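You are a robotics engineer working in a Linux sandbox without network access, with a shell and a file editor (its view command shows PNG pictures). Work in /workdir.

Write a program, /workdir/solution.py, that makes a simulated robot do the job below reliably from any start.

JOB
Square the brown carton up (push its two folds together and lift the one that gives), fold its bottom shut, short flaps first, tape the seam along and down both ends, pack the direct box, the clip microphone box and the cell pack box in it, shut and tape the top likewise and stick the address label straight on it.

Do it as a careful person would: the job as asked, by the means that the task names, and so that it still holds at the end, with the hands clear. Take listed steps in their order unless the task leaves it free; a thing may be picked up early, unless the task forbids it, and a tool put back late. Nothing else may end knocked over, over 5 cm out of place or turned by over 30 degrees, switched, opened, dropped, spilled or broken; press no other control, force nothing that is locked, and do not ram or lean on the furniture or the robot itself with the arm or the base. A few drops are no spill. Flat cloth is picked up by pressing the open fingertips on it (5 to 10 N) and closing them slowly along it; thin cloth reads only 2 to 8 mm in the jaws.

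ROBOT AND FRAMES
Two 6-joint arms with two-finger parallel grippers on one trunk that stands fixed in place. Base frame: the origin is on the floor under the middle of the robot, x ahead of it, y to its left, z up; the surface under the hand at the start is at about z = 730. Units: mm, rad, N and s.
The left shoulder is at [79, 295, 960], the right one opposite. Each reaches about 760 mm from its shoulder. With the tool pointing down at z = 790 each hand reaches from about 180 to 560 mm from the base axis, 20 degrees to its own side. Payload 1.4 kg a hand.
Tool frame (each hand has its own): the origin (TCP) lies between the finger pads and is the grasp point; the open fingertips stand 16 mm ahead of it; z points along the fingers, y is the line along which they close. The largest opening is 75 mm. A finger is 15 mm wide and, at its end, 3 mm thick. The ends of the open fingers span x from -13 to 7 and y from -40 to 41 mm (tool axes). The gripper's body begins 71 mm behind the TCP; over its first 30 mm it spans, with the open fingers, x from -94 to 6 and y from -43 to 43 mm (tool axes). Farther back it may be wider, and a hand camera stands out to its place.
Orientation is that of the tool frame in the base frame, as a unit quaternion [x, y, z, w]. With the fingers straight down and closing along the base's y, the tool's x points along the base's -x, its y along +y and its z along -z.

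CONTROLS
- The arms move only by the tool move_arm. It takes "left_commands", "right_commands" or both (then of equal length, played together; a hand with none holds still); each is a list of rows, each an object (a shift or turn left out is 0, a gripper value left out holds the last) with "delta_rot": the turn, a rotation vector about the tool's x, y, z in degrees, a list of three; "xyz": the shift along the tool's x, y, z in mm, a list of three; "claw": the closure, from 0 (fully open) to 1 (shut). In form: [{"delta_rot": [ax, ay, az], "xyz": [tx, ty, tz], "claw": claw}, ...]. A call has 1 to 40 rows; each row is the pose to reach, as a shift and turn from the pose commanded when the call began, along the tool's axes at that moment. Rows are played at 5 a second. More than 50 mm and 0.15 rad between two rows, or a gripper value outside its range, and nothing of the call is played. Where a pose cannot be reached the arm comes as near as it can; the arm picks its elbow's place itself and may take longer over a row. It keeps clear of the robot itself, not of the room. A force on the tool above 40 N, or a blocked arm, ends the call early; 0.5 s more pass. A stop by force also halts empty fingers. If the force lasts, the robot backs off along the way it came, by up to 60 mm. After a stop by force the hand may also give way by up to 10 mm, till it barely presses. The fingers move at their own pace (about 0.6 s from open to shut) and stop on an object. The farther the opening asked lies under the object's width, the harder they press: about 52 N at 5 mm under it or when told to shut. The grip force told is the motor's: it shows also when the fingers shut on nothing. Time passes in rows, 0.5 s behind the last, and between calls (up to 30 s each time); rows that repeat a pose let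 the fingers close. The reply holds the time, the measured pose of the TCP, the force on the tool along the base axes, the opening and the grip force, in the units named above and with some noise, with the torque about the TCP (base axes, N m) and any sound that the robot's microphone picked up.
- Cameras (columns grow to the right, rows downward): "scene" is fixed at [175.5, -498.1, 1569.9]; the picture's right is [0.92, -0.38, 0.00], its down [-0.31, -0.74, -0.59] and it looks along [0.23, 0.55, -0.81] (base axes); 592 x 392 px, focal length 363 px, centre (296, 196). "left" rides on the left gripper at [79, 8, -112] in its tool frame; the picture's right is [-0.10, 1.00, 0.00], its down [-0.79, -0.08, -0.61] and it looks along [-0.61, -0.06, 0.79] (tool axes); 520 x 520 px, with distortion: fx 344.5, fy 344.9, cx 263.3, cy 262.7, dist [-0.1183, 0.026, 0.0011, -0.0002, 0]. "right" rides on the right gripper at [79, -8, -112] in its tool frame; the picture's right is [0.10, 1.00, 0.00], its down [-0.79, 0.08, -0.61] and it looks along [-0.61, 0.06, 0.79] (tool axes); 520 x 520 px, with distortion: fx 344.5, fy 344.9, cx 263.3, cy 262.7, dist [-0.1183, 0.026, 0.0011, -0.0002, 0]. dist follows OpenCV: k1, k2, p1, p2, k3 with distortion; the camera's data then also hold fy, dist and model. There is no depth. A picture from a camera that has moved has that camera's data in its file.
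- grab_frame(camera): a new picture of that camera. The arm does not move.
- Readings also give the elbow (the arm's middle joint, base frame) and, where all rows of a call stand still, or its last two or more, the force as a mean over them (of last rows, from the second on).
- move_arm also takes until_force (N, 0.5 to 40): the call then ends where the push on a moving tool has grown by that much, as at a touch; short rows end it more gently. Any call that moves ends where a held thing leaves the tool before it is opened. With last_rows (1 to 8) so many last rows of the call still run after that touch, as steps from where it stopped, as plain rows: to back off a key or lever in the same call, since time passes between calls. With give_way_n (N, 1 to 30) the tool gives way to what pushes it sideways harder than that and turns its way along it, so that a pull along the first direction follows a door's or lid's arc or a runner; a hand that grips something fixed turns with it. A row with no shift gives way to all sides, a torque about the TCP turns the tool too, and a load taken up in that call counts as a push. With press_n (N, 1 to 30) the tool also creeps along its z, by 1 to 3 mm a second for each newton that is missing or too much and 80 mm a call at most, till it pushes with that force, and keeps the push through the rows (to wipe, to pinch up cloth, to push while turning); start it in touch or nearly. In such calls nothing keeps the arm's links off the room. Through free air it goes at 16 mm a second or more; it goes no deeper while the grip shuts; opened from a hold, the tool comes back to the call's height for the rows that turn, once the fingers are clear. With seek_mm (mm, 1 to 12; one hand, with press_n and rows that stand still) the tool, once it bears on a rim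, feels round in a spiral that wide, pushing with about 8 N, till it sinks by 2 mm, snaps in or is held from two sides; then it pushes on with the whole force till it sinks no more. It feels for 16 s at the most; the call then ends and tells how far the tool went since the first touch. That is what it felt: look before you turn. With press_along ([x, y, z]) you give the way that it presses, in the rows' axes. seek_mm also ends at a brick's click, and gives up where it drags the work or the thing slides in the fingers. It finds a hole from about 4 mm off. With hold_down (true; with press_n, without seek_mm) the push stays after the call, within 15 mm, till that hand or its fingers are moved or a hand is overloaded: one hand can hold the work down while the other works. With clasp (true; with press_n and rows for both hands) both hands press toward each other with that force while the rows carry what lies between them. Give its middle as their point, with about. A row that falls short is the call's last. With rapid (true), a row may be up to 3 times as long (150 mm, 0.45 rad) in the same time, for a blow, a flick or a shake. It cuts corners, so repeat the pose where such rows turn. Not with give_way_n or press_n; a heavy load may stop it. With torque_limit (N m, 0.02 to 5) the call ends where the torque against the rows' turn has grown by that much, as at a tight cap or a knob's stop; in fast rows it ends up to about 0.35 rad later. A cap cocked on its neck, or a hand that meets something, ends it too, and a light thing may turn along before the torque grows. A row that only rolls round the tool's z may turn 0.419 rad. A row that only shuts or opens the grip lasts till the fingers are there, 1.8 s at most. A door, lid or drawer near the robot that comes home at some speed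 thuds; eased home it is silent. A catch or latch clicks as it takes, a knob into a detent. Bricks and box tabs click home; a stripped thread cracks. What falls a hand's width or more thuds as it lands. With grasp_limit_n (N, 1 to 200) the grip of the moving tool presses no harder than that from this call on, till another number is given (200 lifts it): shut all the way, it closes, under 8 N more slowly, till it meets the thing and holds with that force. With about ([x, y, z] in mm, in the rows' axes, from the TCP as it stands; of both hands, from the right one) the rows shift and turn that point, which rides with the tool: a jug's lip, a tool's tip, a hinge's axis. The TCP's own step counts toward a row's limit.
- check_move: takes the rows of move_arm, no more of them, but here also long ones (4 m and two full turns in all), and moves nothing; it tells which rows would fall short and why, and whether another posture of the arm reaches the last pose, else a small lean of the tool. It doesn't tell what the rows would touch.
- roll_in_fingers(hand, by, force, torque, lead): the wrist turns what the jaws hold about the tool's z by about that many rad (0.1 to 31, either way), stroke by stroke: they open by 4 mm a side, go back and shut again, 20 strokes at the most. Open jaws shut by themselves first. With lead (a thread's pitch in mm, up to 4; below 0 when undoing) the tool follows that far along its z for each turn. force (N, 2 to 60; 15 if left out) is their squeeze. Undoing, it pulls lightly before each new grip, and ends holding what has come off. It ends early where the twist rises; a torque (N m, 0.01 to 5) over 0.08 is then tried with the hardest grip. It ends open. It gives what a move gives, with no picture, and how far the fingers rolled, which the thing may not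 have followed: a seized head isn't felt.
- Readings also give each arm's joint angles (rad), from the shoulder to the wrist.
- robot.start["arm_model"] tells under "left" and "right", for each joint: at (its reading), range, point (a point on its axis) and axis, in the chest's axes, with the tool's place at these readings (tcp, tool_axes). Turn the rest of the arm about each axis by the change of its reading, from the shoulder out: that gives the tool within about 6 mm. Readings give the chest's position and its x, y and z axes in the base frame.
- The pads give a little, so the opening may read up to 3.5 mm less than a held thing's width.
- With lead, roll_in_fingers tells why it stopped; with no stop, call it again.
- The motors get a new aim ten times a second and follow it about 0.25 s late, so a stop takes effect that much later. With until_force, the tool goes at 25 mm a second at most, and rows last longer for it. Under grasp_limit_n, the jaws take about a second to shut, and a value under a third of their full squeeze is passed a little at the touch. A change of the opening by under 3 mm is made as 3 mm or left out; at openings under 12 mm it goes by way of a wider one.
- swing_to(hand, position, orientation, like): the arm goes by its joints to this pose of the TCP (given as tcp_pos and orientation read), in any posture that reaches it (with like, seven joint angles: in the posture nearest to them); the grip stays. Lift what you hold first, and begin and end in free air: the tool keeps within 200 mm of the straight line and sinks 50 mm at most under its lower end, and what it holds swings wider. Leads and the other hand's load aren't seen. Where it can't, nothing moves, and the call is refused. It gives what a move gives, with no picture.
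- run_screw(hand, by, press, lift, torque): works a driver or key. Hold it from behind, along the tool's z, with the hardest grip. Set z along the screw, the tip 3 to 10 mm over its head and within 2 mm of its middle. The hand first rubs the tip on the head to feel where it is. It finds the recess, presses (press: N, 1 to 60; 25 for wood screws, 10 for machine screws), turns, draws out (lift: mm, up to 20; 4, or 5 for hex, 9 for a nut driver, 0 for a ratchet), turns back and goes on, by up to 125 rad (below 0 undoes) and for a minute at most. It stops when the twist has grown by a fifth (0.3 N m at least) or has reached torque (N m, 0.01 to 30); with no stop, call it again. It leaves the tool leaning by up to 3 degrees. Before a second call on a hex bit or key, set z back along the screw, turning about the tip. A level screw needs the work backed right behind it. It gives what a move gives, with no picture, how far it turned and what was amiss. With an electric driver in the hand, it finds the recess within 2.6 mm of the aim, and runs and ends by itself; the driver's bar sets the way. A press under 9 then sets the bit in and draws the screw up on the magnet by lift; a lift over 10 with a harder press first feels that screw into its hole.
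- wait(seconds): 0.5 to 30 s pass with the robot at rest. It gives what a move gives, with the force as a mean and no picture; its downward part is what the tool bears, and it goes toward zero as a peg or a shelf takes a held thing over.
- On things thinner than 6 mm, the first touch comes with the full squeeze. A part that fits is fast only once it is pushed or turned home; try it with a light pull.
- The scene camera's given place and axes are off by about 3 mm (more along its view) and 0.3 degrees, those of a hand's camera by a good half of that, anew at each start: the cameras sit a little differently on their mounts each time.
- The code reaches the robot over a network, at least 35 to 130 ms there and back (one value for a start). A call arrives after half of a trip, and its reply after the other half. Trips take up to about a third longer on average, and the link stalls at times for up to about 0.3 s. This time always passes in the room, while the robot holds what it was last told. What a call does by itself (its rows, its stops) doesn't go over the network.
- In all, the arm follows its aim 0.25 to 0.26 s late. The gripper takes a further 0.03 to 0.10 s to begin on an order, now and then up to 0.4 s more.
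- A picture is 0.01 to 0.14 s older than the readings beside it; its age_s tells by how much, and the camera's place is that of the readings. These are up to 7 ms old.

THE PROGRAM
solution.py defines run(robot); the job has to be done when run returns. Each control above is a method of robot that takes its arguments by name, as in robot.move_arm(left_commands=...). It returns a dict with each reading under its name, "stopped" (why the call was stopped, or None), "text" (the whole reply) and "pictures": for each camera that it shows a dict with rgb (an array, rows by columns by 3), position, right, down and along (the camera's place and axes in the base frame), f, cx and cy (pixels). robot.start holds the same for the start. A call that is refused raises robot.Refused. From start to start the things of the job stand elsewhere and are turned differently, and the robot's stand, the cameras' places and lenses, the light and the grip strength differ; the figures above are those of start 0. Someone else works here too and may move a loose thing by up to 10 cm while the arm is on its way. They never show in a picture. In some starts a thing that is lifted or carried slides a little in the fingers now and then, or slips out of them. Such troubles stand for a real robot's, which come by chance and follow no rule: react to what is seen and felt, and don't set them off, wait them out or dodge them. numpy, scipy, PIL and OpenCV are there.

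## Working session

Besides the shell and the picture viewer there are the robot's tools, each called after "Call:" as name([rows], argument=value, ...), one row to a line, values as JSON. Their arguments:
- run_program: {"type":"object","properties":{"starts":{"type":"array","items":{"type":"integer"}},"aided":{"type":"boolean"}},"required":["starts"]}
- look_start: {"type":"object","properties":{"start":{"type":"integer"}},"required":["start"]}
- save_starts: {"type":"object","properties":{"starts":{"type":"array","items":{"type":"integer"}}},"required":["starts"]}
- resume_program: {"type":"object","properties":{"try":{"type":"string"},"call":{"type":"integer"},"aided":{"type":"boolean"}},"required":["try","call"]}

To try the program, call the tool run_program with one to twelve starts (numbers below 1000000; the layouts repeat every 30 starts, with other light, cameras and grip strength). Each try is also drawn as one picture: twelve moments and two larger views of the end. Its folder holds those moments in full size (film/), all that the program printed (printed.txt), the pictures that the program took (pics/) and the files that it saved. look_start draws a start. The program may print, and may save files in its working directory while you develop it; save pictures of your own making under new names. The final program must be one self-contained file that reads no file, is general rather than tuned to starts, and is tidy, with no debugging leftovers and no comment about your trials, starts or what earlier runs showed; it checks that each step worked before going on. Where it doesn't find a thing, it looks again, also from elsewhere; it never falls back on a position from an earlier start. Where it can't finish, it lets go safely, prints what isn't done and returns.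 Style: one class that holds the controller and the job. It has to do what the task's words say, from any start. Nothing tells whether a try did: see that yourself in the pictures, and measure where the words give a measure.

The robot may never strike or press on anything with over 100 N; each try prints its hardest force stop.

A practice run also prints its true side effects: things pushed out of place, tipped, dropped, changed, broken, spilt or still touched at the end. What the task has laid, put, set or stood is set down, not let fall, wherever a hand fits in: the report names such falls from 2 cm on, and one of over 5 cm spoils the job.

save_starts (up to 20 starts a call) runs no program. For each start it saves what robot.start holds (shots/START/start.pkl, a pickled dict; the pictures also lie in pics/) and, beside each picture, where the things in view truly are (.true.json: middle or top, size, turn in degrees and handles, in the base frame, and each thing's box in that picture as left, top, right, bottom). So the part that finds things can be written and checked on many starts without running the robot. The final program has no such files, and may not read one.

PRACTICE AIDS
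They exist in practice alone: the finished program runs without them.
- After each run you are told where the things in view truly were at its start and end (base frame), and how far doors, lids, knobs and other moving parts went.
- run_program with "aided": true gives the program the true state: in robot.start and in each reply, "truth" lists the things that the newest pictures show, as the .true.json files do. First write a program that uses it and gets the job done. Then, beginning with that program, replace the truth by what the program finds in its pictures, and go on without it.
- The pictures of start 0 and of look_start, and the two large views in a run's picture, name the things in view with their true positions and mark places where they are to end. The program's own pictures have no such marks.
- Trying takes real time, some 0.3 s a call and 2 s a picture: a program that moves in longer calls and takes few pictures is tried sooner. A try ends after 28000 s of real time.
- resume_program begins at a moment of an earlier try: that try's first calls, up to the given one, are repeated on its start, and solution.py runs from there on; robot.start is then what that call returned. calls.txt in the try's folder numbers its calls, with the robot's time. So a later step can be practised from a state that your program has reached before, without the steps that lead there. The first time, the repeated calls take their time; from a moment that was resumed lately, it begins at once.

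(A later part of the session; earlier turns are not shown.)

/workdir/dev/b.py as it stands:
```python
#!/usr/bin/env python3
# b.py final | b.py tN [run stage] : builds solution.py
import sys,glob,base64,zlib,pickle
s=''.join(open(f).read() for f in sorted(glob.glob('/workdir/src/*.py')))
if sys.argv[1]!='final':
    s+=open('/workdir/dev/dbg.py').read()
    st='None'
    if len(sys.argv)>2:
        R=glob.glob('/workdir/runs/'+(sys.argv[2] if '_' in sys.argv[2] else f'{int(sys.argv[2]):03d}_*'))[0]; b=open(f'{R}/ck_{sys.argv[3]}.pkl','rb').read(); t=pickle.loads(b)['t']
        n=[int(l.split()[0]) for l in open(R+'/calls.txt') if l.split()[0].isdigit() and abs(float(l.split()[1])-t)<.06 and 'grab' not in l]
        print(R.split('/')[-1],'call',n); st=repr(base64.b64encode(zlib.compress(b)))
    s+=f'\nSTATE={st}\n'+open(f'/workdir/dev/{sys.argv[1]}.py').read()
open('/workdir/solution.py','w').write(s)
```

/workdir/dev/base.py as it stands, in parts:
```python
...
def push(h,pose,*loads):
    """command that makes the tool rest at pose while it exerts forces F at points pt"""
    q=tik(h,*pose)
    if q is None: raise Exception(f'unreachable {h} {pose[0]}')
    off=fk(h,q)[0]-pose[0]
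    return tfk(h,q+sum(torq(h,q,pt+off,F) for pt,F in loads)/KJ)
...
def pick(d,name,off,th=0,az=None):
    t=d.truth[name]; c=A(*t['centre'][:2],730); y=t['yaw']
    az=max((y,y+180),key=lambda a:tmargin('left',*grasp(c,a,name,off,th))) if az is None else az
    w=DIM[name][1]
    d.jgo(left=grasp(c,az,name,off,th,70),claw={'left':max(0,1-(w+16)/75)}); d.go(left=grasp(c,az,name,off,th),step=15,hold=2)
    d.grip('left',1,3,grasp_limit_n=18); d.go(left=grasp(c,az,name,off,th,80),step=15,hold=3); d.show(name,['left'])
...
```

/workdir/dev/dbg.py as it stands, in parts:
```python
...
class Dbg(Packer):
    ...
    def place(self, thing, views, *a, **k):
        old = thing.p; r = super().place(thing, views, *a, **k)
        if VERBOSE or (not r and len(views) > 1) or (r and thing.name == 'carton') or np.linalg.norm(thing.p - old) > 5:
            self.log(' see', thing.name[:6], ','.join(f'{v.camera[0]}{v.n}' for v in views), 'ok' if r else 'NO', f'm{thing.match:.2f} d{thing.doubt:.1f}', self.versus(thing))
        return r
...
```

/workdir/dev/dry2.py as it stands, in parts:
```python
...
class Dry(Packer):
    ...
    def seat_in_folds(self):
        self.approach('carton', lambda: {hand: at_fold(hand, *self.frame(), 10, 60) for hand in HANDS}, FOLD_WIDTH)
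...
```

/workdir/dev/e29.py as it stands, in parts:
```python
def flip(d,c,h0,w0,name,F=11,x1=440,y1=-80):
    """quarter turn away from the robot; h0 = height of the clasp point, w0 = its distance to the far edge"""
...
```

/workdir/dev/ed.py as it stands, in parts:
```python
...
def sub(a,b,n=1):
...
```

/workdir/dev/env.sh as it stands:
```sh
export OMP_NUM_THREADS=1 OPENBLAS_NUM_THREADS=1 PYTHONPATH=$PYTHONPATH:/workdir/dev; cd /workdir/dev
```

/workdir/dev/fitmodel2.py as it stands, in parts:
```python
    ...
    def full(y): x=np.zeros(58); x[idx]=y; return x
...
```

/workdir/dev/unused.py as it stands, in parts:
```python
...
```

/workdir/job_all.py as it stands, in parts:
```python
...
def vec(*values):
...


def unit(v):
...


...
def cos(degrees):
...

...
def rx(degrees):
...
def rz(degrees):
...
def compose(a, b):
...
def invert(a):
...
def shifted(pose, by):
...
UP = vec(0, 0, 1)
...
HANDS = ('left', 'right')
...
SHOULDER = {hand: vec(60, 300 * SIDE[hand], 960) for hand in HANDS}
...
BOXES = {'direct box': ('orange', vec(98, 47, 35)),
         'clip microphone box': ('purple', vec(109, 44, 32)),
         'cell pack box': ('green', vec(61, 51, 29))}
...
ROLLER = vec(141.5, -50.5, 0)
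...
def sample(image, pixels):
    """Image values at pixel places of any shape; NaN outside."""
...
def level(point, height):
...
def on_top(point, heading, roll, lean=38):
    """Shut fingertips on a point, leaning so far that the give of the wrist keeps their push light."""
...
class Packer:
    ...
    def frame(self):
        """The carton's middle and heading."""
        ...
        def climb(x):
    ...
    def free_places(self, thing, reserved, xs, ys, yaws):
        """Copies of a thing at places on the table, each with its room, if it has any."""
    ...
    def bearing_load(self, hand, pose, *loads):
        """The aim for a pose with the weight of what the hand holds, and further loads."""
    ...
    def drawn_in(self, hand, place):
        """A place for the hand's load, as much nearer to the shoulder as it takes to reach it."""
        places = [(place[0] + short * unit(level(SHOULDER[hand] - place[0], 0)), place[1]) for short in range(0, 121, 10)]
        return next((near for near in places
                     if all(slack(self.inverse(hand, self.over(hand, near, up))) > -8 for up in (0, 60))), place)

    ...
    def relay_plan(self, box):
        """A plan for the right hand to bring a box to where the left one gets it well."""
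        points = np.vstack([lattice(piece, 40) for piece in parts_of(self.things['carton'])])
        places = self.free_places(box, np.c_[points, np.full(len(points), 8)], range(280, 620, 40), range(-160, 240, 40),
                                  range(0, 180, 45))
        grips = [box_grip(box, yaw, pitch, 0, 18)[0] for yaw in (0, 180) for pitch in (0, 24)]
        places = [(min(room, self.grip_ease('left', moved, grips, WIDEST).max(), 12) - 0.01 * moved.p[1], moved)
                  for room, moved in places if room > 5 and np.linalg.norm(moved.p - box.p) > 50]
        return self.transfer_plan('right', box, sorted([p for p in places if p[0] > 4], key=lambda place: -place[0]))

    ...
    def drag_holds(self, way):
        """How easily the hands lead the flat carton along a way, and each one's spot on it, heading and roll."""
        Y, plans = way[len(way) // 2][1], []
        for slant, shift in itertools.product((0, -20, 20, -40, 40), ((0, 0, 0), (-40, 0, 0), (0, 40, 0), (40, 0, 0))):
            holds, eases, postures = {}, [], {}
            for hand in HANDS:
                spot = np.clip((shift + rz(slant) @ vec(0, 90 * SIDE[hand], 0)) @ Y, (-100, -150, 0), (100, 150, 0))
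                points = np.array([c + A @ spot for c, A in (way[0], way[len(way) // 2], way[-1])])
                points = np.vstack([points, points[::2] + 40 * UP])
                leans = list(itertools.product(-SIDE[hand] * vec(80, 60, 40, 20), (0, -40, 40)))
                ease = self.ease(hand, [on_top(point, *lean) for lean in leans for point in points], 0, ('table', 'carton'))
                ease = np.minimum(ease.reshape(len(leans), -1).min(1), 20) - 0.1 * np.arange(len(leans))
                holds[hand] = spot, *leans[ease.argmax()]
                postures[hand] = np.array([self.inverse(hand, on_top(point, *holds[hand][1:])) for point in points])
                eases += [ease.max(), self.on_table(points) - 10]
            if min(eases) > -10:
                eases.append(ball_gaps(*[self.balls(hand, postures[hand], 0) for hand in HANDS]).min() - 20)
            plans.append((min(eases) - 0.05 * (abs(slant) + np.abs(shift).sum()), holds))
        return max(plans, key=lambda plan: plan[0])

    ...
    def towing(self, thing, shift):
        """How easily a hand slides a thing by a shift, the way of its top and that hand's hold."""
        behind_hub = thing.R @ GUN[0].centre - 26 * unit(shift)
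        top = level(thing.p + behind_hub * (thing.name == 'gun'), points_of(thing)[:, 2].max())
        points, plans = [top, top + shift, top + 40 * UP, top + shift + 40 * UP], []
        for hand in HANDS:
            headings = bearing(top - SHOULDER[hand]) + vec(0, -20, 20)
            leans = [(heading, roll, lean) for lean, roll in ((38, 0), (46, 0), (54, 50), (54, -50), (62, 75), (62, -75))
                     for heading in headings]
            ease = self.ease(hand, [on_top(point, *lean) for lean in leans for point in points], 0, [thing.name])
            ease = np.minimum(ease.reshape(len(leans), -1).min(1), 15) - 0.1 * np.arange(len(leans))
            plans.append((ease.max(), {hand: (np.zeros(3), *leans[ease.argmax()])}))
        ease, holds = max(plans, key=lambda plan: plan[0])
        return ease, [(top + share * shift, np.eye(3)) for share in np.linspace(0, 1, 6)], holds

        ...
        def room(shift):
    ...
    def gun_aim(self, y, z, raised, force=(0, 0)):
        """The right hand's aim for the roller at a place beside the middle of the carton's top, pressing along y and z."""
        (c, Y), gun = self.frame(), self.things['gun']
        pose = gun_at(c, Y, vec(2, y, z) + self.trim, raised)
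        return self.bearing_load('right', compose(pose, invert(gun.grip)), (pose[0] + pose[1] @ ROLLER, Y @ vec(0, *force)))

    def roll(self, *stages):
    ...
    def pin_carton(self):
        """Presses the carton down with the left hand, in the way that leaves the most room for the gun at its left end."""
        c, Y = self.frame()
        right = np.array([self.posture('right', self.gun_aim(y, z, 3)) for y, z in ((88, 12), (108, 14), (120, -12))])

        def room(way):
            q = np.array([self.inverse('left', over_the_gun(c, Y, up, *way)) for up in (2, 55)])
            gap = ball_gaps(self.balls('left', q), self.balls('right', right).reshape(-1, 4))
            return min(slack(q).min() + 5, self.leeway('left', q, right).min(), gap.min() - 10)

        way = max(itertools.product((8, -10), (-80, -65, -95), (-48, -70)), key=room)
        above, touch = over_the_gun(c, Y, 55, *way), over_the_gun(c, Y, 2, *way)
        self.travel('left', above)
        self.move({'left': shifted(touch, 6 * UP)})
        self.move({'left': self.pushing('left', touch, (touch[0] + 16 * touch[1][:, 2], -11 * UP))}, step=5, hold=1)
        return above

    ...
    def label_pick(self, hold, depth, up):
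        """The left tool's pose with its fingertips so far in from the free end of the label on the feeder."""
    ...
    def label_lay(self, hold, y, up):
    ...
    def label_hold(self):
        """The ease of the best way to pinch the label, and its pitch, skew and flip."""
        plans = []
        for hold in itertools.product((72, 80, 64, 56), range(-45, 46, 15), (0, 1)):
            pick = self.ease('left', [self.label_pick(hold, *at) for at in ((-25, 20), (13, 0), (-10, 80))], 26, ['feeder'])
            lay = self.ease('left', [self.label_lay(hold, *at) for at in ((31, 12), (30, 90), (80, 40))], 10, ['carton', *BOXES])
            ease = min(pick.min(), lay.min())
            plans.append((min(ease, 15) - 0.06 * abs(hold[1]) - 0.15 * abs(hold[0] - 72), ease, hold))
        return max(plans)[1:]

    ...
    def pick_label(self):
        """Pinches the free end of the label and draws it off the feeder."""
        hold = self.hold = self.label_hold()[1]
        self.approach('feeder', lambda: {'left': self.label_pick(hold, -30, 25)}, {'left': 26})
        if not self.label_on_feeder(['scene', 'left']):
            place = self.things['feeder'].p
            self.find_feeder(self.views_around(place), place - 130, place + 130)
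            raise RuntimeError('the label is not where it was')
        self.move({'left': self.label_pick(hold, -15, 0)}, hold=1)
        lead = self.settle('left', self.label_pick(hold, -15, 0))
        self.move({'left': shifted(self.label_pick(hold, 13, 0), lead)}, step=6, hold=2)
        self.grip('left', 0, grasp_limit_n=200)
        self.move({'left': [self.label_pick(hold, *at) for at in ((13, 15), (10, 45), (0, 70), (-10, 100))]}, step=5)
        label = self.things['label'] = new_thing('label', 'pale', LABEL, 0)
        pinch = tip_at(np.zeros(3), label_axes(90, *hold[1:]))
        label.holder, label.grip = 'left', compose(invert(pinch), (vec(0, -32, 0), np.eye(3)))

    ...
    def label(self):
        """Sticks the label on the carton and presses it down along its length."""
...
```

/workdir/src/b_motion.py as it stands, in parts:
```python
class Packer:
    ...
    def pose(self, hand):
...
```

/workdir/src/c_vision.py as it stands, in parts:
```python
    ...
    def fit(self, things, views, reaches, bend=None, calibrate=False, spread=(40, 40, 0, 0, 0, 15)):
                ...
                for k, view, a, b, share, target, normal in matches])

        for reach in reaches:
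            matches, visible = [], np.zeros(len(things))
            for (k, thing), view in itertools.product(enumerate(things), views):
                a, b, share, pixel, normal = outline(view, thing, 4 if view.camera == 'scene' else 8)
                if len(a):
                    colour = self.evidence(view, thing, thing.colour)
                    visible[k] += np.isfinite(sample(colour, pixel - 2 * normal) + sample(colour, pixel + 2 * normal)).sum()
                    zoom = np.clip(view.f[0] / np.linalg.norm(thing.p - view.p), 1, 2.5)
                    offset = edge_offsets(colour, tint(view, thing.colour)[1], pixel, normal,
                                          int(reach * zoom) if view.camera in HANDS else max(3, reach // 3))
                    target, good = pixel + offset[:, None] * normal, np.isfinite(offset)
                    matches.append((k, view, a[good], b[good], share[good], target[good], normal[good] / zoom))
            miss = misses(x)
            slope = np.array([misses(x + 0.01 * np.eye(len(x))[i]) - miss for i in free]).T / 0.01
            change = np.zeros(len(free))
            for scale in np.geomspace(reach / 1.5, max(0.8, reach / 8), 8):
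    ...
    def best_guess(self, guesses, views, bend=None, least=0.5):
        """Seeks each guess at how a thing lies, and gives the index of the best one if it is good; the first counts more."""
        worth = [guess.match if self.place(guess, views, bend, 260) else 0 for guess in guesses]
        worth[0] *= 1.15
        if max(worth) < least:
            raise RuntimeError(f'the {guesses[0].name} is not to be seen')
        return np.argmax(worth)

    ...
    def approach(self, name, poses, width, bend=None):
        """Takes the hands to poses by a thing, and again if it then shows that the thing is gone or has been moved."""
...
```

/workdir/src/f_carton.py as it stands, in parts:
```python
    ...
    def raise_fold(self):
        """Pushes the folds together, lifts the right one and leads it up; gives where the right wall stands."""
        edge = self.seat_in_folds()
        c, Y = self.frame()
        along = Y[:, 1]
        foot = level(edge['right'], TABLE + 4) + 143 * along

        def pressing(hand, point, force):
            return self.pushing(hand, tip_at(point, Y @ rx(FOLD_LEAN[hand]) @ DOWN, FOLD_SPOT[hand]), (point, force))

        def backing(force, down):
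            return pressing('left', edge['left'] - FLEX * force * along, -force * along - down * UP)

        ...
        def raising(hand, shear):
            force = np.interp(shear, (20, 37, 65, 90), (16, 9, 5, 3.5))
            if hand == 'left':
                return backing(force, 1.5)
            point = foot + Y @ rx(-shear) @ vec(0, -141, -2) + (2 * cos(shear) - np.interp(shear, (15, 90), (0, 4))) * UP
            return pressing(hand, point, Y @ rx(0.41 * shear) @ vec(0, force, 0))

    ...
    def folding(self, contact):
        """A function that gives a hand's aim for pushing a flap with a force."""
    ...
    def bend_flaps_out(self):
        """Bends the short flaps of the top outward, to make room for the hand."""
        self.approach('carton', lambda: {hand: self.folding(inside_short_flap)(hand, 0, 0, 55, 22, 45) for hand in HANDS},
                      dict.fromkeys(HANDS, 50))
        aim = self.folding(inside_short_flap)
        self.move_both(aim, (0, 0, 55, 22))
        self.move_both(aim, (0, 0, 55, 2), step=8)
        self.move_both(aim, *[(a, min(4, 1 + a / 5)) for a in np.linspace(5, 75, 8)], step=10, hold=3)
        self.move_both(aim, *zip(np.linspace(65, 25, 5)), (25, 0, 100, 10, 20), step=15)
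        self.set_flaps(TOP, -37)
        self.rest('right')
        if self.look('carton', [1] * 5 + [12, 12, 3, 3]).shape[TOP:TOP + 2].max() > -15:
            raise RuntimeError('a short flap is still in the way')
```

```bash
cd /workdir; cat src/d_stations.py; sed -n 45,305p src/a_geometry.py
```

```text
    # ---------------------------------------------------------------------------------- places to work at

    def frame(self):
        """The carton's middle and heading."""
        carton = self.things['carton']
        return carton.p, rz(bearing(carton.R[:, 0]) - 90)

    def posed_carton(self, turns, c, Y, shape):
        """A copy of the carton after so many quarter turns away from the robot."""
        carton = copy.copy(self.things['carton'])
        carton.p, carton.R, carton.shape = c, Y @ ry(90 * turns) @ ON_ITS_FRONT, vec(*shape)
        self.stand(carton)
        return carton

    def set_carton(self, turns, c, Y, shape):
        self.turns, self.things['carton'] = turns, self.posed_carton(turns, c, Y, shape)

    def on_table(self, points):
        """How far inside the table's front and left edges the outermost point lies."""
        local = (points - self.table.p) @ self.table.R
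        return np.minimum(local[..., 0], -local[..., 1]).min(-1)

    def ease(self, hand, poses, width, skip=(), load=None):
        """For each pose, the smaller of the arm's clearance and its slack."""
        q = self.inverse(hand, (np.array([p for p, _ in poses]), np.array([R for _, R in poses])))
        ease = slack(q)
        good = ease > -10
        if good.any():
            ease[good] = np.minimum(ease[good], self.clearance(hand, q[good], skip, width, load))
        return ease

    def rehearsal(self, station, c, Y):
        """The outermost tool poses (hand, poses, width, load) and the shapes of the carton in the work at a place."""
        gun = self.things['gun'], invert(GUN_WORK)
        straight, keys, cartons = np.r_[90, np.zeros(8)], [], []

        def tipping(middle):
            keys.append(('right', [at_fork(middle, Y, 0, 58, depth, 5) for depth in (-35, 28)], 45, None))

        def sliding(middle):
            keys.extend((hand, [astride(hand, level(middle, z) + Y @ vec(-44, 0, 0), Y, 52, 42, 15)
                                for z in (800, 900)], WIDEST, None) for hand in HANDS)

        if station == 'square':
            tube = level(c, TABLE + 74) + Y @ vec(0, 70, 0)
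            keys += [(hand, [at_fold(hand, c, Y, 10, z) for z in (4, 70)], FOLD_WIDTH[hand], None) for hand in HANDS]
            keys.append(('right', [in_notch(tube + Y @ vec(0, -100, -70), Y, a)[0] for a in (60, 100, 135)], 60, None))
            tipping(tube)
            cartons = [self.posed_carton(LYING, c + Y @ vec(0, y, 0), Y, np.r_[shear, np.zeros(8)])
                       for y, shear in ((0, 2), (70, 90), (120, 135))]
        for turns in {'tape': STANDING, 'pack': [UPRIGHT]}.get(station, []):
            middle = level(c, STANDING[turns])
            cartons.append(self.posed_carton(turns, middle, Y, np.r_[90, [90 * (turns == UPRIGHT)] * 4, np.zeros(4)]))
            for hand in HANDS:
                folds = [on_short_flap(hand, middle, Y, *a)[0] for a in ((0, 56, 25), (90,), (145,))]
                if station == 'pack':
                    folds += [on_short_flap(hand, middle, Y, 0, 35, 65)[0], inside_short_flap(hand, middle, Y, 0)[0]]
                else:
                    folds += [on_long_flap(hand, middle, Y, *a)[0] for a in ((0, 56, 22), (90,))]
                keys.append((hand, folds, 0, None))
            if turns == UPRIGHT:
                sliding(middle)
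            if station == 'tape':
                keys.append(('left', [on_both_flaps(middle, Y, 48)[0], over_the_gun(middle, Y, 0),
                                      over_the_gun(middle, Y, 50)], 40, None))
                way = ((-150, -50, 80), (-116, -50, 80), (-86, 18, 76), (20, 12, 35), (88, 12, 3), (119, -55, 3),
                       (220, -55, 45))
                keys.append(('right', [compose(gun_at(middle, Y, vec(3, y, z), raised), GUN_WORK)
                                       for y, z, raised in way], 22, gun))
        if station == 'tape' or (station == 'turn' and self.turns == INVERTED):
            keys += [(hand, [astride(hand, level(c, 851) + Y @ vec(-44, 0, 0), Y, 62, 45, 15),
                             astride(hand, level(c, 848) + Y @ vec(15, 0, 0), Y, -10, 45, 15)], WIDEST, None)
                     for hand in HANDS]
        elif station == 'turn':
            tipping(level(c, TABLE + 74))
        if station == 'tape':
            tube = level(c, TABLE + 74) + Y @ vec(15, 0, 0)
            tipping(tube)
            keys.append(('right', [at_fork(level(c, STANDING[INVERTED] + 8), Y, 90, 0, 28)], 0, None))
            cartons.append(self.posed_carton(LYING_AGAIN, tube, Y, np.r_[90, [90] * 4, np.zeros(4)]))
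        if station == 'slide':
            keys += [(hand, [self.clasping(hand, self.clasp_point(c, Y), Y, CLASP[self.turns][2], 0)], WIDEST, None)
                     for hand in HANDS]
            cartons.append(self.posed_carton(self.turns, c, Y, self.things['carton'].shape))
        if station == 'pack':
            cartons.append(self.posed_carton(UPRIGHT, c, Y, np.r_[90, [90] * 4, -60, -60, 0, 0]))
            keys += [('left', [self.packing_pose(name, level(c, STANDING[UPRIGHT]), Y, up)[0] for up in (6, 95)],
                      60, None) for name in BOXES]
        return keys, cartons

    def comfort(self, station, c, Y, skip=()):
        """The least room, slack and support that a place offers for its work."""
        keys, cartons = self.rehearsal(station, c, Y)
        skip = ('table', 'carton', *BOXES, *skip)
        eases = [self.ease(hand, poses, width, skip + ('gun',) * bool(load), load).min()
                 for hand, poses, width, load in keys]
        for carton in cartons:
            eases += [gap_between(parts_of(carton), self.obstacles(skip)),
                      self.on_table(carton.p[None]) - (65 if station == 'square' else 55)]
        if station == 'pack':
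            eases.append(self.on_table(c[None] + vec(0, 245, 0)))
        return min(eases)

    def best_place(self, station, wanted, skip=(), enough=18):
        """The most comfortable place for a station, and of good ones the nearest to the wanted x, y and yaw."""
        @cache
        def worth(x):
            comfort = self.comfort(station, level(x, TABLE), rz(x[2]), skip)
            return min(comfort, enough) - 0.03 * np.linalg.norm((x - wanted) * (1, 1, 3))

        def climb(x):
            for size in (18, 18, 9, 9):
                steps = [(*step, 0) for step in itertools.product((0, -1, 1), repeat=2)] + [(0, 0, 1 / 3), (0, 0, -1 / 3)]
                x = max((tuple(x + size * vec(*step)) for step in steps), key=worth)
            return x

        starts = sorted((tuple(wanted + (dx, dy, 0)) for dx in (0, -36, 36) for dy in (0, -54, 54)), key=worth)
        best = max(map(climb, starts[-1 if worth(starts[-1]) > 10 else -3:]), key=worth)
        return level(best, TABLE), rz(best[2])

    def choose_stations(self):
        """Settles where the carton is squared, taped and packed; the gun and the boxes will make way."""
        self.stations['tape'] = self.best_place('tape', vec(440, -110, 3), ['gun'])
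        self.stations['pack'] = self.best_place('pack', vec(410, 45, 0), ['gun'])
        self.stations['square'] = self.frame()
        if self.comfort('square', *self.frame(), ['gun']) < 10:
            self.stations['square'] = self.best_place('square', vec(440, -160, 0), ['gun'], 25)

    def reserved(self, stations):
        """Balls that fill the room which the arms and the carton need at these stations."""
        balls, cartons = [], []
        for station in stations:
            keys, shapes = self.rehearsal(station, *self.stations[station])
            cartons += shapes
            for hand, poses, width, load in keys:
                for pose in poses:
                    q = self.inverse(hand, pose)
                    balls += [self.balls(hand, q, width, load)] if slack(q) > -12 else []
        if 'square' in stations:
            (a, A), (b, B) = self.frame(), self.stations['square']
            spin = wrap(bearing(B[:, 0]) - bearing(A[:, 0]))
            cartons += [self.posed_carton(LYING, a + (b - a) * share, rz(spin * part_way) @ A, self.things['carton'].shape)
                        for share in (0, 1) for part_way in np.linspace(0, 1, 1 + int(abs(spin) / 15))]
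        points = np.vstack([lattice(piece, 50) for carton in cartons for piece in parts_of(carton)])
        balls = np.vstack(balls + [np.c_[points, np.full(len(points), 8)]])
        return balls[balls[:, 2] - balls[:, 3] < TABLE + 85]

    def room_for(self, thing, reserved):
        """How far a thing is from the reserved room, from all other things and from the table's edges."""
        pieces = parts_of(thing, hidden=True)
        points = np.vstack([lattice(piece, 30) for piece in pieces])
        others = self.obstacles(('table', 'carton', thing.name))
        return min(gaps(reserved, pieces), gaps(np.c_[points, np.zeros(len(points))], others) - 8,
                   self.on_table(points) + 8)

    def free_places(self, thing, reserved, xs, ys, yaws):
        """Copies of a thing at places on the table, each with its room, if it has any."""
        places = []
        for x, y in itertools.product(xs, ys):
            ball = vec(x, y, thing.p[2], 20)[None]
            if ball_gaps(ball, reserved) < 0 or self.on_table(ball[:, :3]) < 25:
                continue
            near = reserved[np.linalg.norm(reserved[:, :2] - (x, y), axis=1) < 260]
            for yaw in yaws:
                moved = copy.copy(thing)
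                moved.p, moved.R = ball[0, :3], rz(yaw)
                places.append((self.room_for(moved, near if len(near) else reserved), moved))
        return [place for place in places if place[0] > -10]
    """Rotation matrix about a coordinate axis, or a stack of them."""
    c, s = cos(degrees), sin(degrees)
    i, j = (axis + 1) % 3, (axis + 2) % 3
    R = np.zeros(np.shape(c) + (3, 3))
    R[..., axis, axis] = 1
    R[..., i, i] = R[..., j, j] = c
    R[..., j, i], R[..., i, j] = s, -s
    return R


def rx(degrees):
    return about(0, degrees)


def ry(degrees):
    return about(1, degrees)


def rz(degrees):
    return about(2, degrees)


def turn(rotation_vector):
    return cv2.Rodrigues(np.asarray(rotation_vector, float))[0]


def turn_between(a, b):
    """Rotation vector, along the axes of a, that takes a to b."""
    return Rotation.from_matrix(a.T @ b).as_rotvec()


def angle_between(a, b):
    return np.degrees(np.linalg.norm(turn_between(a, b)))


def compose(a, b):
    return a[0] + a[1] @ b[0], a[1] @ b[1]


def invert(a):
    return -a[1].T @ a[0], a[1].T


def shifted(pose, by):
    return pose[0] + by, pose[1]


def blend(a, b, share):
    return a[0] + (b[0] - a[0]) * share, a[1] @ turn(turn_between(a[1], b[1]) * share)


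def steps_between(a, b, step, angle):
    need = max(np.linalg.norm(a[0] - b[0]) / step, np.linalg.norm(turn_between(a[1], b[1])) / angle)
    return max(1, int(np.ceil(need - 1e-6)))


def tip_at(point, R, spot=(-1.5, 0, 16)):
    """Tool pose that puts a spot of the tool, by default the shut fingertips, at a point."""
    return point - R @ vec(*spot), R


def beads(a, b, radius, count):
    """A row of balls (x, y, z, radius) from a to b."""
    return np.c_[np.linspace(a, b, count), np.full(count, radius)]


# ------------------------------------------------------------------------------------------------ robot

UP = vec(0, 0, 1)
DOWN = np.diag([-1.0, 1.0, -1.0])
TABLE = 730.0
HANDS = ('left', 'right')
SIDE = {'left': 1, 'right': -1}
OTHER = {'left': 'right', 'right': 'left'}
SHOULDER = {hand: vec(60, 300 * SIDE[hand], 960) for hand in HANDS}
WIDEST = 75.0
WRIST = vec(-44, 0, -166.3)
FOREARM, STRAIGHT = np.hypot(245, 60), np.arctan2(60, 245)
LOWER = vec(-2.58, -1.53, 0.36, -1.535, 0.2, -2.058)
UPPER = vec(3.01, 2.05, 3.05, 1.535, 2.94, 2.058)
STIFFNESS = vec(300, 300, 300, 13, 13.3, 10)
BENDING = vec(0, 1.3, 1.6, 3.7, 3.9, 6) / 1000
FLEX = 0.35
# Small turns that the tool may take where the arm does not reach a pose, with their angles.
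LEANS = [(turn(np.radians(angle) * unit(vec(*axis))), angle) for angle in (1, 2, 3.5, 5, 7, 9, 12)
         for axis in itertools.product((-1, 0, 1), repeat=3) if any(axis)]
# Spread of what the readings miss: joint zeros, tilt and shift of the arm's foot, turn and shift of its camera.
ARM_SPREAD = np.r_[0.01, 0.01, 0.015, 0.05, 0.03, 0.03, 0.004, 0.01, 0.001, 14, 4, 4, [0.002] * 3, 1.2, 1.2, 2]
SCENE_SPREAD = np.r_[[0.004] * 3, 2, 2, 3]


def chain(hand, q):
    """Joint points, joint axes, TCP and tool axes of the nominal arm; q may be a stack of postures."""
    s = SIDE[hand]
    a = np.moveaxis(np.degrees(q), -1, 0)
    yaw = rz(-s * a[0])
    upper = yaw @ ry(a[1])
    fore = upper @ ry(a[2] - 90)
    pitched = fore @ ry(a[3] - 90)
    swung = pitched @ rx(s * (a[4] - 90))
    R = swung @ rz(s * a[5]) @ DOWN
    shoulder = SHOULDER[hand] + yaw @ vec(20, 0, 0)
    elbow = shoulder + upper @ vec(0, 0, 264)
    knuckle = elbow + fore @ vec(245, 0, 60)
    wrist = knuckle + pitched @ vec(0, 0, -74)
    points = np.stack([SHOULDER[hand] + 0 * wrist, shoulder, elbow, knuckle, wrist, wrist], -2)
    axes = np.stack([-s * yaw[..., 2]] + [yaw[..., 1]] * 3 + [s * pitched[..., 0], s * swung[..., 2]], -2)
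    return points, axes, wrist - R @ WRIST, R


def sag(hand, q):
    """How far the arm's own weight bends it at each joint, beyond what the motors read."""
    points, axes, p, R = chain(hand, q)
    masses = ((points[..., 2, :], 6, 2), (points[..., 3, :], 7, 3), (points[..., 4, :], 4, 5),
              (p + R @ vec(-5, 0, -72), 9, 6))
    lever = sum((centre[..., None, :] - points) * (weight * (np.arange(6) < joints))[:, None]
                for centre, weight, joints in masses) / 1000
    return BENDING * (axes[..., 1] * lever[..., 0] - axes[..., 0] * lever[..., 1])


def solve_arm(hand, p, R):
    """Joint angles of the nominal arm for a pose or a stack of poses; beyond its reach the elbow passes its limit."""
    s = SIDE[hand]
    x, y, z = np.moveaxis(p + R @ WRIST - SHOULDER[hand], -1, 0)
    yaw = np.arctan2(y, x)
    M = rz(-np.degrees(yaw)) @ R @ DOWN
    swing = np.arcsin(np.clip(-M[..., 1, 2], -1, 1))
    pitch = np.arctan2(M[..., 0, 2], M[..., 2, 2])
    N = rx(-np.degrees(swing)) @ ry(-np.degrees(pitch)) @ M
    out, up = np.hypot(x, y) - 20 + 74 * np.sin(pitch), z + 74 * np.cos(pitch)
    bend = np.arccos(np.clip((out ** 2 + up ** 2 - 264 ** 2 - FOREARM ** 2) / (2 * 264 * FOREARM), -1, 1))
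    q2 = np.arctan2(out, up) - np.arctan2(FOREARM * np.sin(bend), 264 + FOREARM * np.cos(bend))
    q3 = bend + STRAIGHT
    q4 = wrap(pitch + np.pi - q2 - q3, 2 * np.pi)
    q3 = q3 - np.maximum(np.hypot(out, up) - 264 - FOREARM, 0) / 100
    return np.stack([-s * yaw, q2, q3, q4, np.pi / 2 + s * swing, s * np.arctan2(N[..., 1, 0], N[..., 0, 0])], -1)


def slack(q):
    """How far a posture, or each of a stack, is from a joint limit (0.01 rad) or from a stretched arm (mm)."""
    reach = np.sqrt(264 ** 2 + FOREARM ** 2 + 2 * 264 * FOREARM * np.cos(q[..., 2] - STRAIGHT))
    return np.minimum(100 * np.minimum(q - LOWER, UPPER - q).min(-1), 510 - reach)


def hand_balls(hand, width):
    """Balls that cover the fingers, the gripper and its camera, in the tool frame."""
    balls = [beads((x, -24, -88), (x, 24, -88), 24, 2) for x in (-72, -44, -16)]
    balls += [beads((-44, 0, -118), WRIST, 42, 3), beads((15, 0, -112), (50, 0, -112), 14, 2),
              [[79, 8 * SIDE[hand], -112, 22]]]
    for side, (along, count) in itertools.product((-1, 1), ((0, 2), (.12, 2), (.27, 3), (.5, 3), (.8, 3))):
        radius = max(3, 1.5 + 17 * along)
        y, z = side * (width / 2 + 1.5 + 17 * along), 13 - 81 * along
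        balls.append(beads((6 - radius, y, z), (radius - 10 - 85 * along, y, z), radius, count))
    return np.vstack(balls)


# ----------------------------------------------------------------------------------------------- things

def part(centre, half, R=np.eye(3), sides=4):
    """A block, or with more sides a cylinder about its z."""
    return SimpleNamespace(centre=vec(*centre), half=vec(*half), R=R, sides=sides)


def corners(piece):
    angles = (np.arange(piece.sides) + 0.5) * 360 / piece.sides
    ring = np.c_[cos(angles), sin(angles)] * (np.sqrt(2) if piece.sides == 4 else 1.01)
    local = np.vstack([np.c_[ring, np.full(piece.sides, z)] for z in (-1, 1)])
    return piece.centre + (local * piece.half) @ piece.R.T


def lattice(piece, spacing, inset=0.0):
    """Points that fill a part evenly."""
    spans = np.maximum(piece.half - inset, 0)
    local = np.array(list(itertools.product(*[np.linspace(-h, h, 1 + int(np.ceil(2 * h / spacing))) for h in spans])))
    if piece.sides > 4:
        local = local[np.linalg.norm(local[:, :2], axis=1) <= spans[0] * 1.05]
    return piece.centre + local @ piece.R.T


def gaps(balls, pieces):
    """Least distance between balls (..., n, 4) and parts, for each leading index."""
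    R = np.array([piece.R for piece in pieces])
    centre = np.einsum('ki,kij->kj', [piece.centre for piece in pieces], R)
    local = (balls[..., :3] @ np.concatenate(R, 1)).reshape(balls.shape[:-1] + (-1, 3)) - centre
    beyond = np.abs(local) - np.array([piece.half for piece in pieces])
    outside = np.maximum(beyond, 0)
    distance = np.sqrt(np.einsum('...i,...i', outside, outside)) + np.minimum(beyond.max(-1), 0)
    return (distance.min(-1) - balls[..., 3]).min(-1)


def gap_between(pieces, others):
    """Least distance between two sets of parts."""
    own = np.vstack([lattice(piece, 30) for piece in pieces])
    foreign = np.vstack([corners(piece) for piece in others])
    return min(gaps(np.c_[own, np.zeros(len(own))], others), gaps(np.c_[foreign, np.zeros(len(foreign))], pieces))


def ball_gaps(a, b):
    """Least distance between two sets of balls, for each leading index."""
    square = ((a[..., :3] ** 2).sum(-1)[..., None] + (b[..., :3] ** 2).sum(-1)[..., None, :]
              - 2 * a[..., :3] @ np.swapaxes(b[..., :3], -1, -2))
    return (np.sqrt(np.maximum(square, 0)) - a[..., 3:] - b[..., None, :, 3]).min((-1, -2))


BOXES = {'direct box': ('orange', vec(98, 47, 35)),
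         'clip microphone box': ('purple', vec(109, 44, 32)),
         'cell pack box': ('green', vec(61, 51, 29))}
WEIGHTS = {'gun': 3.5, 'carton': 0.0, 'label': 0.0}
ROLLER = vec(141.5, -50.5, 0)
GUN = [part((38, 9, -0.5), (53, 53, 24), sides=20), part((-86.5, -18.5, 0), (17.5, 13, 62.5), ry(90), sides=8)]
GUN_HUB = lattice(part((0, 0, 24), (14, 14, 0)), 14)
GUN_NOSE = [part((95, -35, 0), (58, 27, 28))]
FEEDER = [part((0, 4, -0.5), (59.5, 55, 37))]
FEEDER_LIP = [part((0, -55, 35), (45, 4, 2)), part((0, -70, 30), (31, 16, 12))]
LABEL = [part((0, 0, 0), (28, 45, 0.3))]
LABEL_ON_FEEDER = vec(0, -38, 37.5)
LEAFLET = [part((0, 0, 0), (2, 210, 148), ry(27))]
LEAFLET_STAND = [part((20, 0, -8), (20, 228, 148), ry(27))]
PLATFORM = [part((-125, 0, 430), (300, 450, 430)), part((0, 0, 1200), (80, 70, 500))]
TABLE_TOP = part((700, 0, TABLE - 200), (900, 1500, 200))

# The carton's own x runs along its seams, y from its front to its back wall and z from its bottom to its top.
# Its shape is the angle between its walls, then the angles of its flaps: two short and two long at each end.
SHEAR, BOTTOM, TOP = 0, 1, 5
ON_ITS_FRONT = np.array([[0.0, 0, 1], [1, 0, 0], [0, 1, 0]])
LYING, INVERTED, LYING_AGAIN, UPRIGHT = range(4)


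def carton_parts(shape):
    across = vec(-cos(shape[SHEAR]), sin(shape[SHEAR]), 0)
    along = vec(1, 0, 0)
    walls = [(side * 100 * along, side * np.cross(across, UP), 70, 47) for side in (1, -1)]
    walls += [(side * 70 * across, side * vec(0, 1, 0), 102, 51) for side in (-1, 1)]
    pieces = []
    for index, (middle, out, length, height) in enumerate(walls):
        R = np.array([out, np.cross(UP, out), UP]).T
        pieces.append(part(middle + 2 * out, (2, length, height), R))
        for end, first in ((-1, BOTTOM), (1, TOP)):
            folded = R @ ry(-end * shape[first + index])
            hinge = middle + 2 * out + end * height * UP
            pieces.append(part(hinge + end * 35 * folded[:, 2], (2, length - 3, 35), folded))
    return pieces


def parts_of(thing, hidden=False):
    """The parts of a thing in the base frame; with hidden, also those that do not bear its colour."""
    pieces = thing.parts if thing.shape is None else carton_parts(thing.shape)
    return [part(thing.p + thing.R @ piece.centre, piece.half, thing.R @ piece.R, piece.sides)
            for piece in pieces + (thing.extra if hidden else [])]


def points_of(thing):
    return np.vstack([corners(piece) for piece in parts_of(thing)])


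def new_thing(name, colour, parts, height, shape=None, extra=()):
    """A thing on the table; balance is where its weight bears, in its own frame."""
    return SimpleNamespace(name=name, colour=colour, parts=parts, extra=list(extra), shape=shape,
                           weight=WEIGHTS.get(name, 1.5), balance=vec(25 * (name == 'gun'), 0, 0),
                           height=height, p=vec(0, 0, TABLE + height), R=np.eye(3), match=0.0, doubt=np.inf,
                           holder=None, grip=None, girth=0.0, origin=None)
```

```bash
. /workdir/dev/env.sh; cat > /tmp/e1.py <<'EOF'
from ed import *
sub("""                    visible[k] += np.isfinite(sample(colour, pixel - 2 * normal) + sample(colour, pixel + 2 * normal)).sum()
""","""                    both_sides = sample(colour, pixel - 2 * normal) + sample(colour, pixel + 2 * normal)
                    visible[k] += np.isfinite(both_sides).sum()
""")
sub('''"""Seeks each guess at how a thing lies, and gives the index of the best one if it is good; the first counts more."""''',
    '''"""Seeks each guess at how a thing lies and gives the index of the best; the first one counts more."""''')
sub("""                steps = [(*step, 0) for step in itertools.product((0, -1, 1), repeat=2)] + [(0, 0, 1 / 3), (0, 0, -1 / 3)]
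                x = max(""","""                x = max(""")
sub("""        def climb(x):
""","""        def climb(x):
            steps = [(*step, 0) for step in itertools.product((0, -1, 1), repeat=2)] + [(0, 0, 1 / 3), (0, 0, -1 / 3)]
""")
sub("""            (a, A), (b, B) = self.frame(), self.stations['square']
""","""            (a, A), (b, B), flat = self.frame(), self.stations['square'], self.things['carton'].shape
""")
sub("rz(spin * part_way) @ A, self.things['carton'].shape)","rz(spin * part_way) @ A, flat)")
sub("""        places = [(place[0] + short * unit(level(SHOULDER[hand] - place[0], 0)), place[1]) for short in range(0, 121, 10)]
""","""        inward = unit(level(SHOULDER[hand] - place[0], 0))
        places = [shifted(place, short * inward) for short in range(0, 121, 10)]
""")
sub("""        places = self.free_places(box, np.c_[points, np.full(len(points), 8)], range(280, 620, 40), range(-160, 240, 40),
                                  range(0, 180, 45))
""","""        places = self.free_places(box, np.c_[points, np.full(len(points), 8)], range(280, 620, 40),
                                  range(-160, 240, 40), range(0, 180, 45))
""")
sub("""                ease = self.ease(hand, [on_top(point, *lean) for lean in leans for point in points], 0, ('table', 'carton'))
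""","""                poses = [on_top(point, *lean) for lean in leans for point in points]
                ease = self.ease(hand, poses, 0, ('table', 'carton'))
""")
sub("""            leans = [(heading, roll, lean) for lean, roll in ((38, 0), (46, 0), (54, 50), (54, -50), (62, 75), (62, -75))
                     for heading in headings]
""","""            tilts = (38, 0), (46, 0), (54, 50), (54, -50), (62, 75), (62, -75)
            leans = [(heading, roll, lean) for lean, roll in tilts for heading in headings]
""")
sub("""            point = foot + Y @ rx(-shear) @ vec(0, -141, -2) + (2 * cos(shear) - np.interp(shear, (15, 90), (0, 4))) * UP
""","""            rise = 2 * cos(shear) - np.interp(shear, (15, 90), (0, 4))
            point = foot + Y @ rx(-shear) @ vec(0, -141, -2) + rise * UP
""")
sub("""        self.approach('carton', lambda: {hand: self.folding(inside_short_flap)(hand, 0, 0, 55, 22, 45) for hand in HANDS},
                      dict.fromkeys(HANDS, 50))
""","""        self.approach('carton', lambda: {hand: self.folding(inside_short_flap)(hand, 0, 0, 55, 22, 45)
                                         for hand in HANDS}, dict.fromkeys(HANDS, 50))
""")
sub('''"""The right hand's aim for the roller at a place beside the middle of the carton's top, pressing along y and z."""''',
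    '''"""The right hand's aim for the roller at y and z from the middle of the carton's top, with a push."""''')
sub("""        return self.bearing_load('right', compose(pose, invert(gun.grip)), (pose[0] + pose[1] @ ROLLER, Y @ vec(0, *force)))
""","""        push = pose[0] + pose[1] @ ROLLER, Y @ vec(0, *force)
        return self.bearing_load('right', compose(pose, invert(gun.grip)), push)
""")
sub('''"""Presses the carton down with the left hand, in the way that leaves the most room for the gun at its left end."""''',
    '''"""Presses the carton down with the left hand, in the way that leaves the gun the most room."""''')
sub("""            pick = self.ease('left', [self.label_pick(hold, *at) for at in ((-25, 20), (13, 0), (-10, 80))], 26, ['feeder'])
            lay = self.ease('left', [self.label_lay(hold, *at) for at in ((31, 12), (30, 90), (80, 40))], 10, ['carton', *BOXES])
            ease = min(pick.min(), lay.min())
""","""            pick = [self.label_pick(hold, *at) for at in ((-25, 20), (13, 0), (-10, 80))]
            lay = [self.label_lay(hold, *at) for at in ((31, 12), (30, 90), (80, 40))]
            ease = min(*self.ease('left', pick, 26, ['feeder']), *self.ease('left', lay, 10, ['carton', *BOXES]))
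""")
sub("        straight, keys, cartons = np.r_[90, np.zeros(8)], [], []\n","        keys, cartons = [], []\n")
sub("""        edge = self.seat_in_folds()
        c, Y = self.frame()
""","""        edge = self.seat_in_folds()
        Y = self.frame()[1]
""")
sub("""        \"\"\"The ease of the best way to pinch the label, and its pitch, skew and flip.\"\"\"""","""        \"\"\"The pitch, skew and flip of the best way to pinch the label.\"\"\"""")
sub("0.15 * abs(hold[0] - 72), ease, hold))\n        return max(plans)[1:]","0.15 * abs(hold[0] - 72), hold))\n        return max(plans)[1]")
sub("self.label_hold()[1]","self.label_hold()")
EOF
grep -n "label_hold" *.py ../src/*.py; python3 /tmp/e1.py; python3 b.py final; python3 unused.py; awk 'length>120 {print FILENAME":"FNR": "length}' ../src/*.py; cp -r ../src ../src_bak4; time python3 dry2.py 'S_*' 2>&1 | tail -45 | cut -c1-220
```

```text
../src/h_pack.py:83:    def label_hold(self):
../src/h_pack.py:105:        hold = self.hold = self.label_hold()[1]
unused def run
unused def __init__
30 43s t(422,-146,-3) p(419,45,0) s(440,-160,-6) fold_long_flaps:ls-12 lay_tape:rcfee-6
61 26s t(422,-137,-3) p(428,45,0) s(440,-133,0) 
62 31s t(422,-119,-3) p(410,45,0) s(440,-124,0) fold_long_flaps:ls-13
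63 19s t(422,-146,-3) p(419,45,0) s(440,-160,-6) fold_long_flaps:ls-12
64 26s t(413,-137,-6) p(437,45,0) s(440,-124,0) 
65 25s t(440,-128,3) p(410,45,0) s(440,-124,0) fold_long_flaps:ls-10
36 23s t(422,-128,-3) p(410,45,0) s(449,-133,0) fold_long_flaps:ls-11
67 21s t(422,-128,-3) p(410,36,0) s(440,-124,0) fold_long_flaps:ls-9
68 24s t(413,-137,-3) p(410,45,0) s(482,-210,-0) fold_long_flaps:ls-10
69 20s t(422,-119,-3) p(419,45,0) s(476,-149,-3) fold_long_flaps:ls-8
70 26s t(413,-137,-3) p(410,45,0) s(449,-133,0) fold_long_flaps:ls-12
71 21s t(431,-128,-3) p(428,45,0) s(440,-124,0) fold_long_flaps:ls-11
72 30s t(413,-128,-3) p(392,-9,0) s(368,-187,-3) square:lcfee-2 fold_long_flaps:ls-9
73 26s t(431,-128,-3) p(428,27,0) s(440,-160,-6) 
44 24s t(440,-119,0) p(419,9,0) s(386,-214,-12) 
75 21s t(431,-128,-3) p(428,45,0) s(440,-133,0) fold_long_flaps:ls-7
46 21s t(431,-119,0) p(419,36,0) s(429,-157,-0) 
47 27s t(422,-128,-3) p(428,45,0) s(431,-79,9) 
78 21s t(413,-128,-3) p(410,45,0) s(449,-133,0) fold_long_flaps:ls-11
49 21s t(422,-128,-3) p(419,36,0) s(449,-133,0) 
80 22s t(422,-128,-3) p(419,45,0) s(422,-142,0) 
51 31s t(422,-119,-3) p(428,45,0) s(449,-151,-3) fold_long_flaps:ls-10
52 35s t(440,-110,3) p(455,45,0) s(476,-160,0) drag:ls-13 tip_by_flap:rs-6 fold_long_flaps:ls-22
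53 39s t(422,-119,-3) p(392,36,0) s(386,-115,9) fold_long_flaps:ls-11
54 24s t(422,-128,-3) p(410,36,0) s(440,-160,-6) drag:ls-22 fold_long_flaps:ls-16 lay_tape:rcplat-1
85 28s t(413,-128,-3) p(410,45,0) s(431,-133,0) fold_long_flaps:ls-11
56 25s t(440,-128,3) p(410,45,0) s(431,-133,0) fold_long_flaps:ls-11
57 23s t(431,-128,-3) p(428,45,0) s(432,-186,-14) 
58 19s t(413,-146,-3) p(410,45,0) s(438,-105,-0) fold_long_flaps:ls-14
59 23s t(422,-137,-3) p(419,45,0) s(440,-160,-6) fold_long_flaps:ls-10
real	6m38.444s
user	12m27.690s
sys	0m18.280s
```

```bash
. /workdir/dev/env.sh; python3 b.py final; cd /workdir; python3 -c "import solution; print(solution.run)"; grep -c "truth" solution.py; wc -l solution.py
```

```text
<function run at 0x7f8752eee200>
0
2604 solution.py
```

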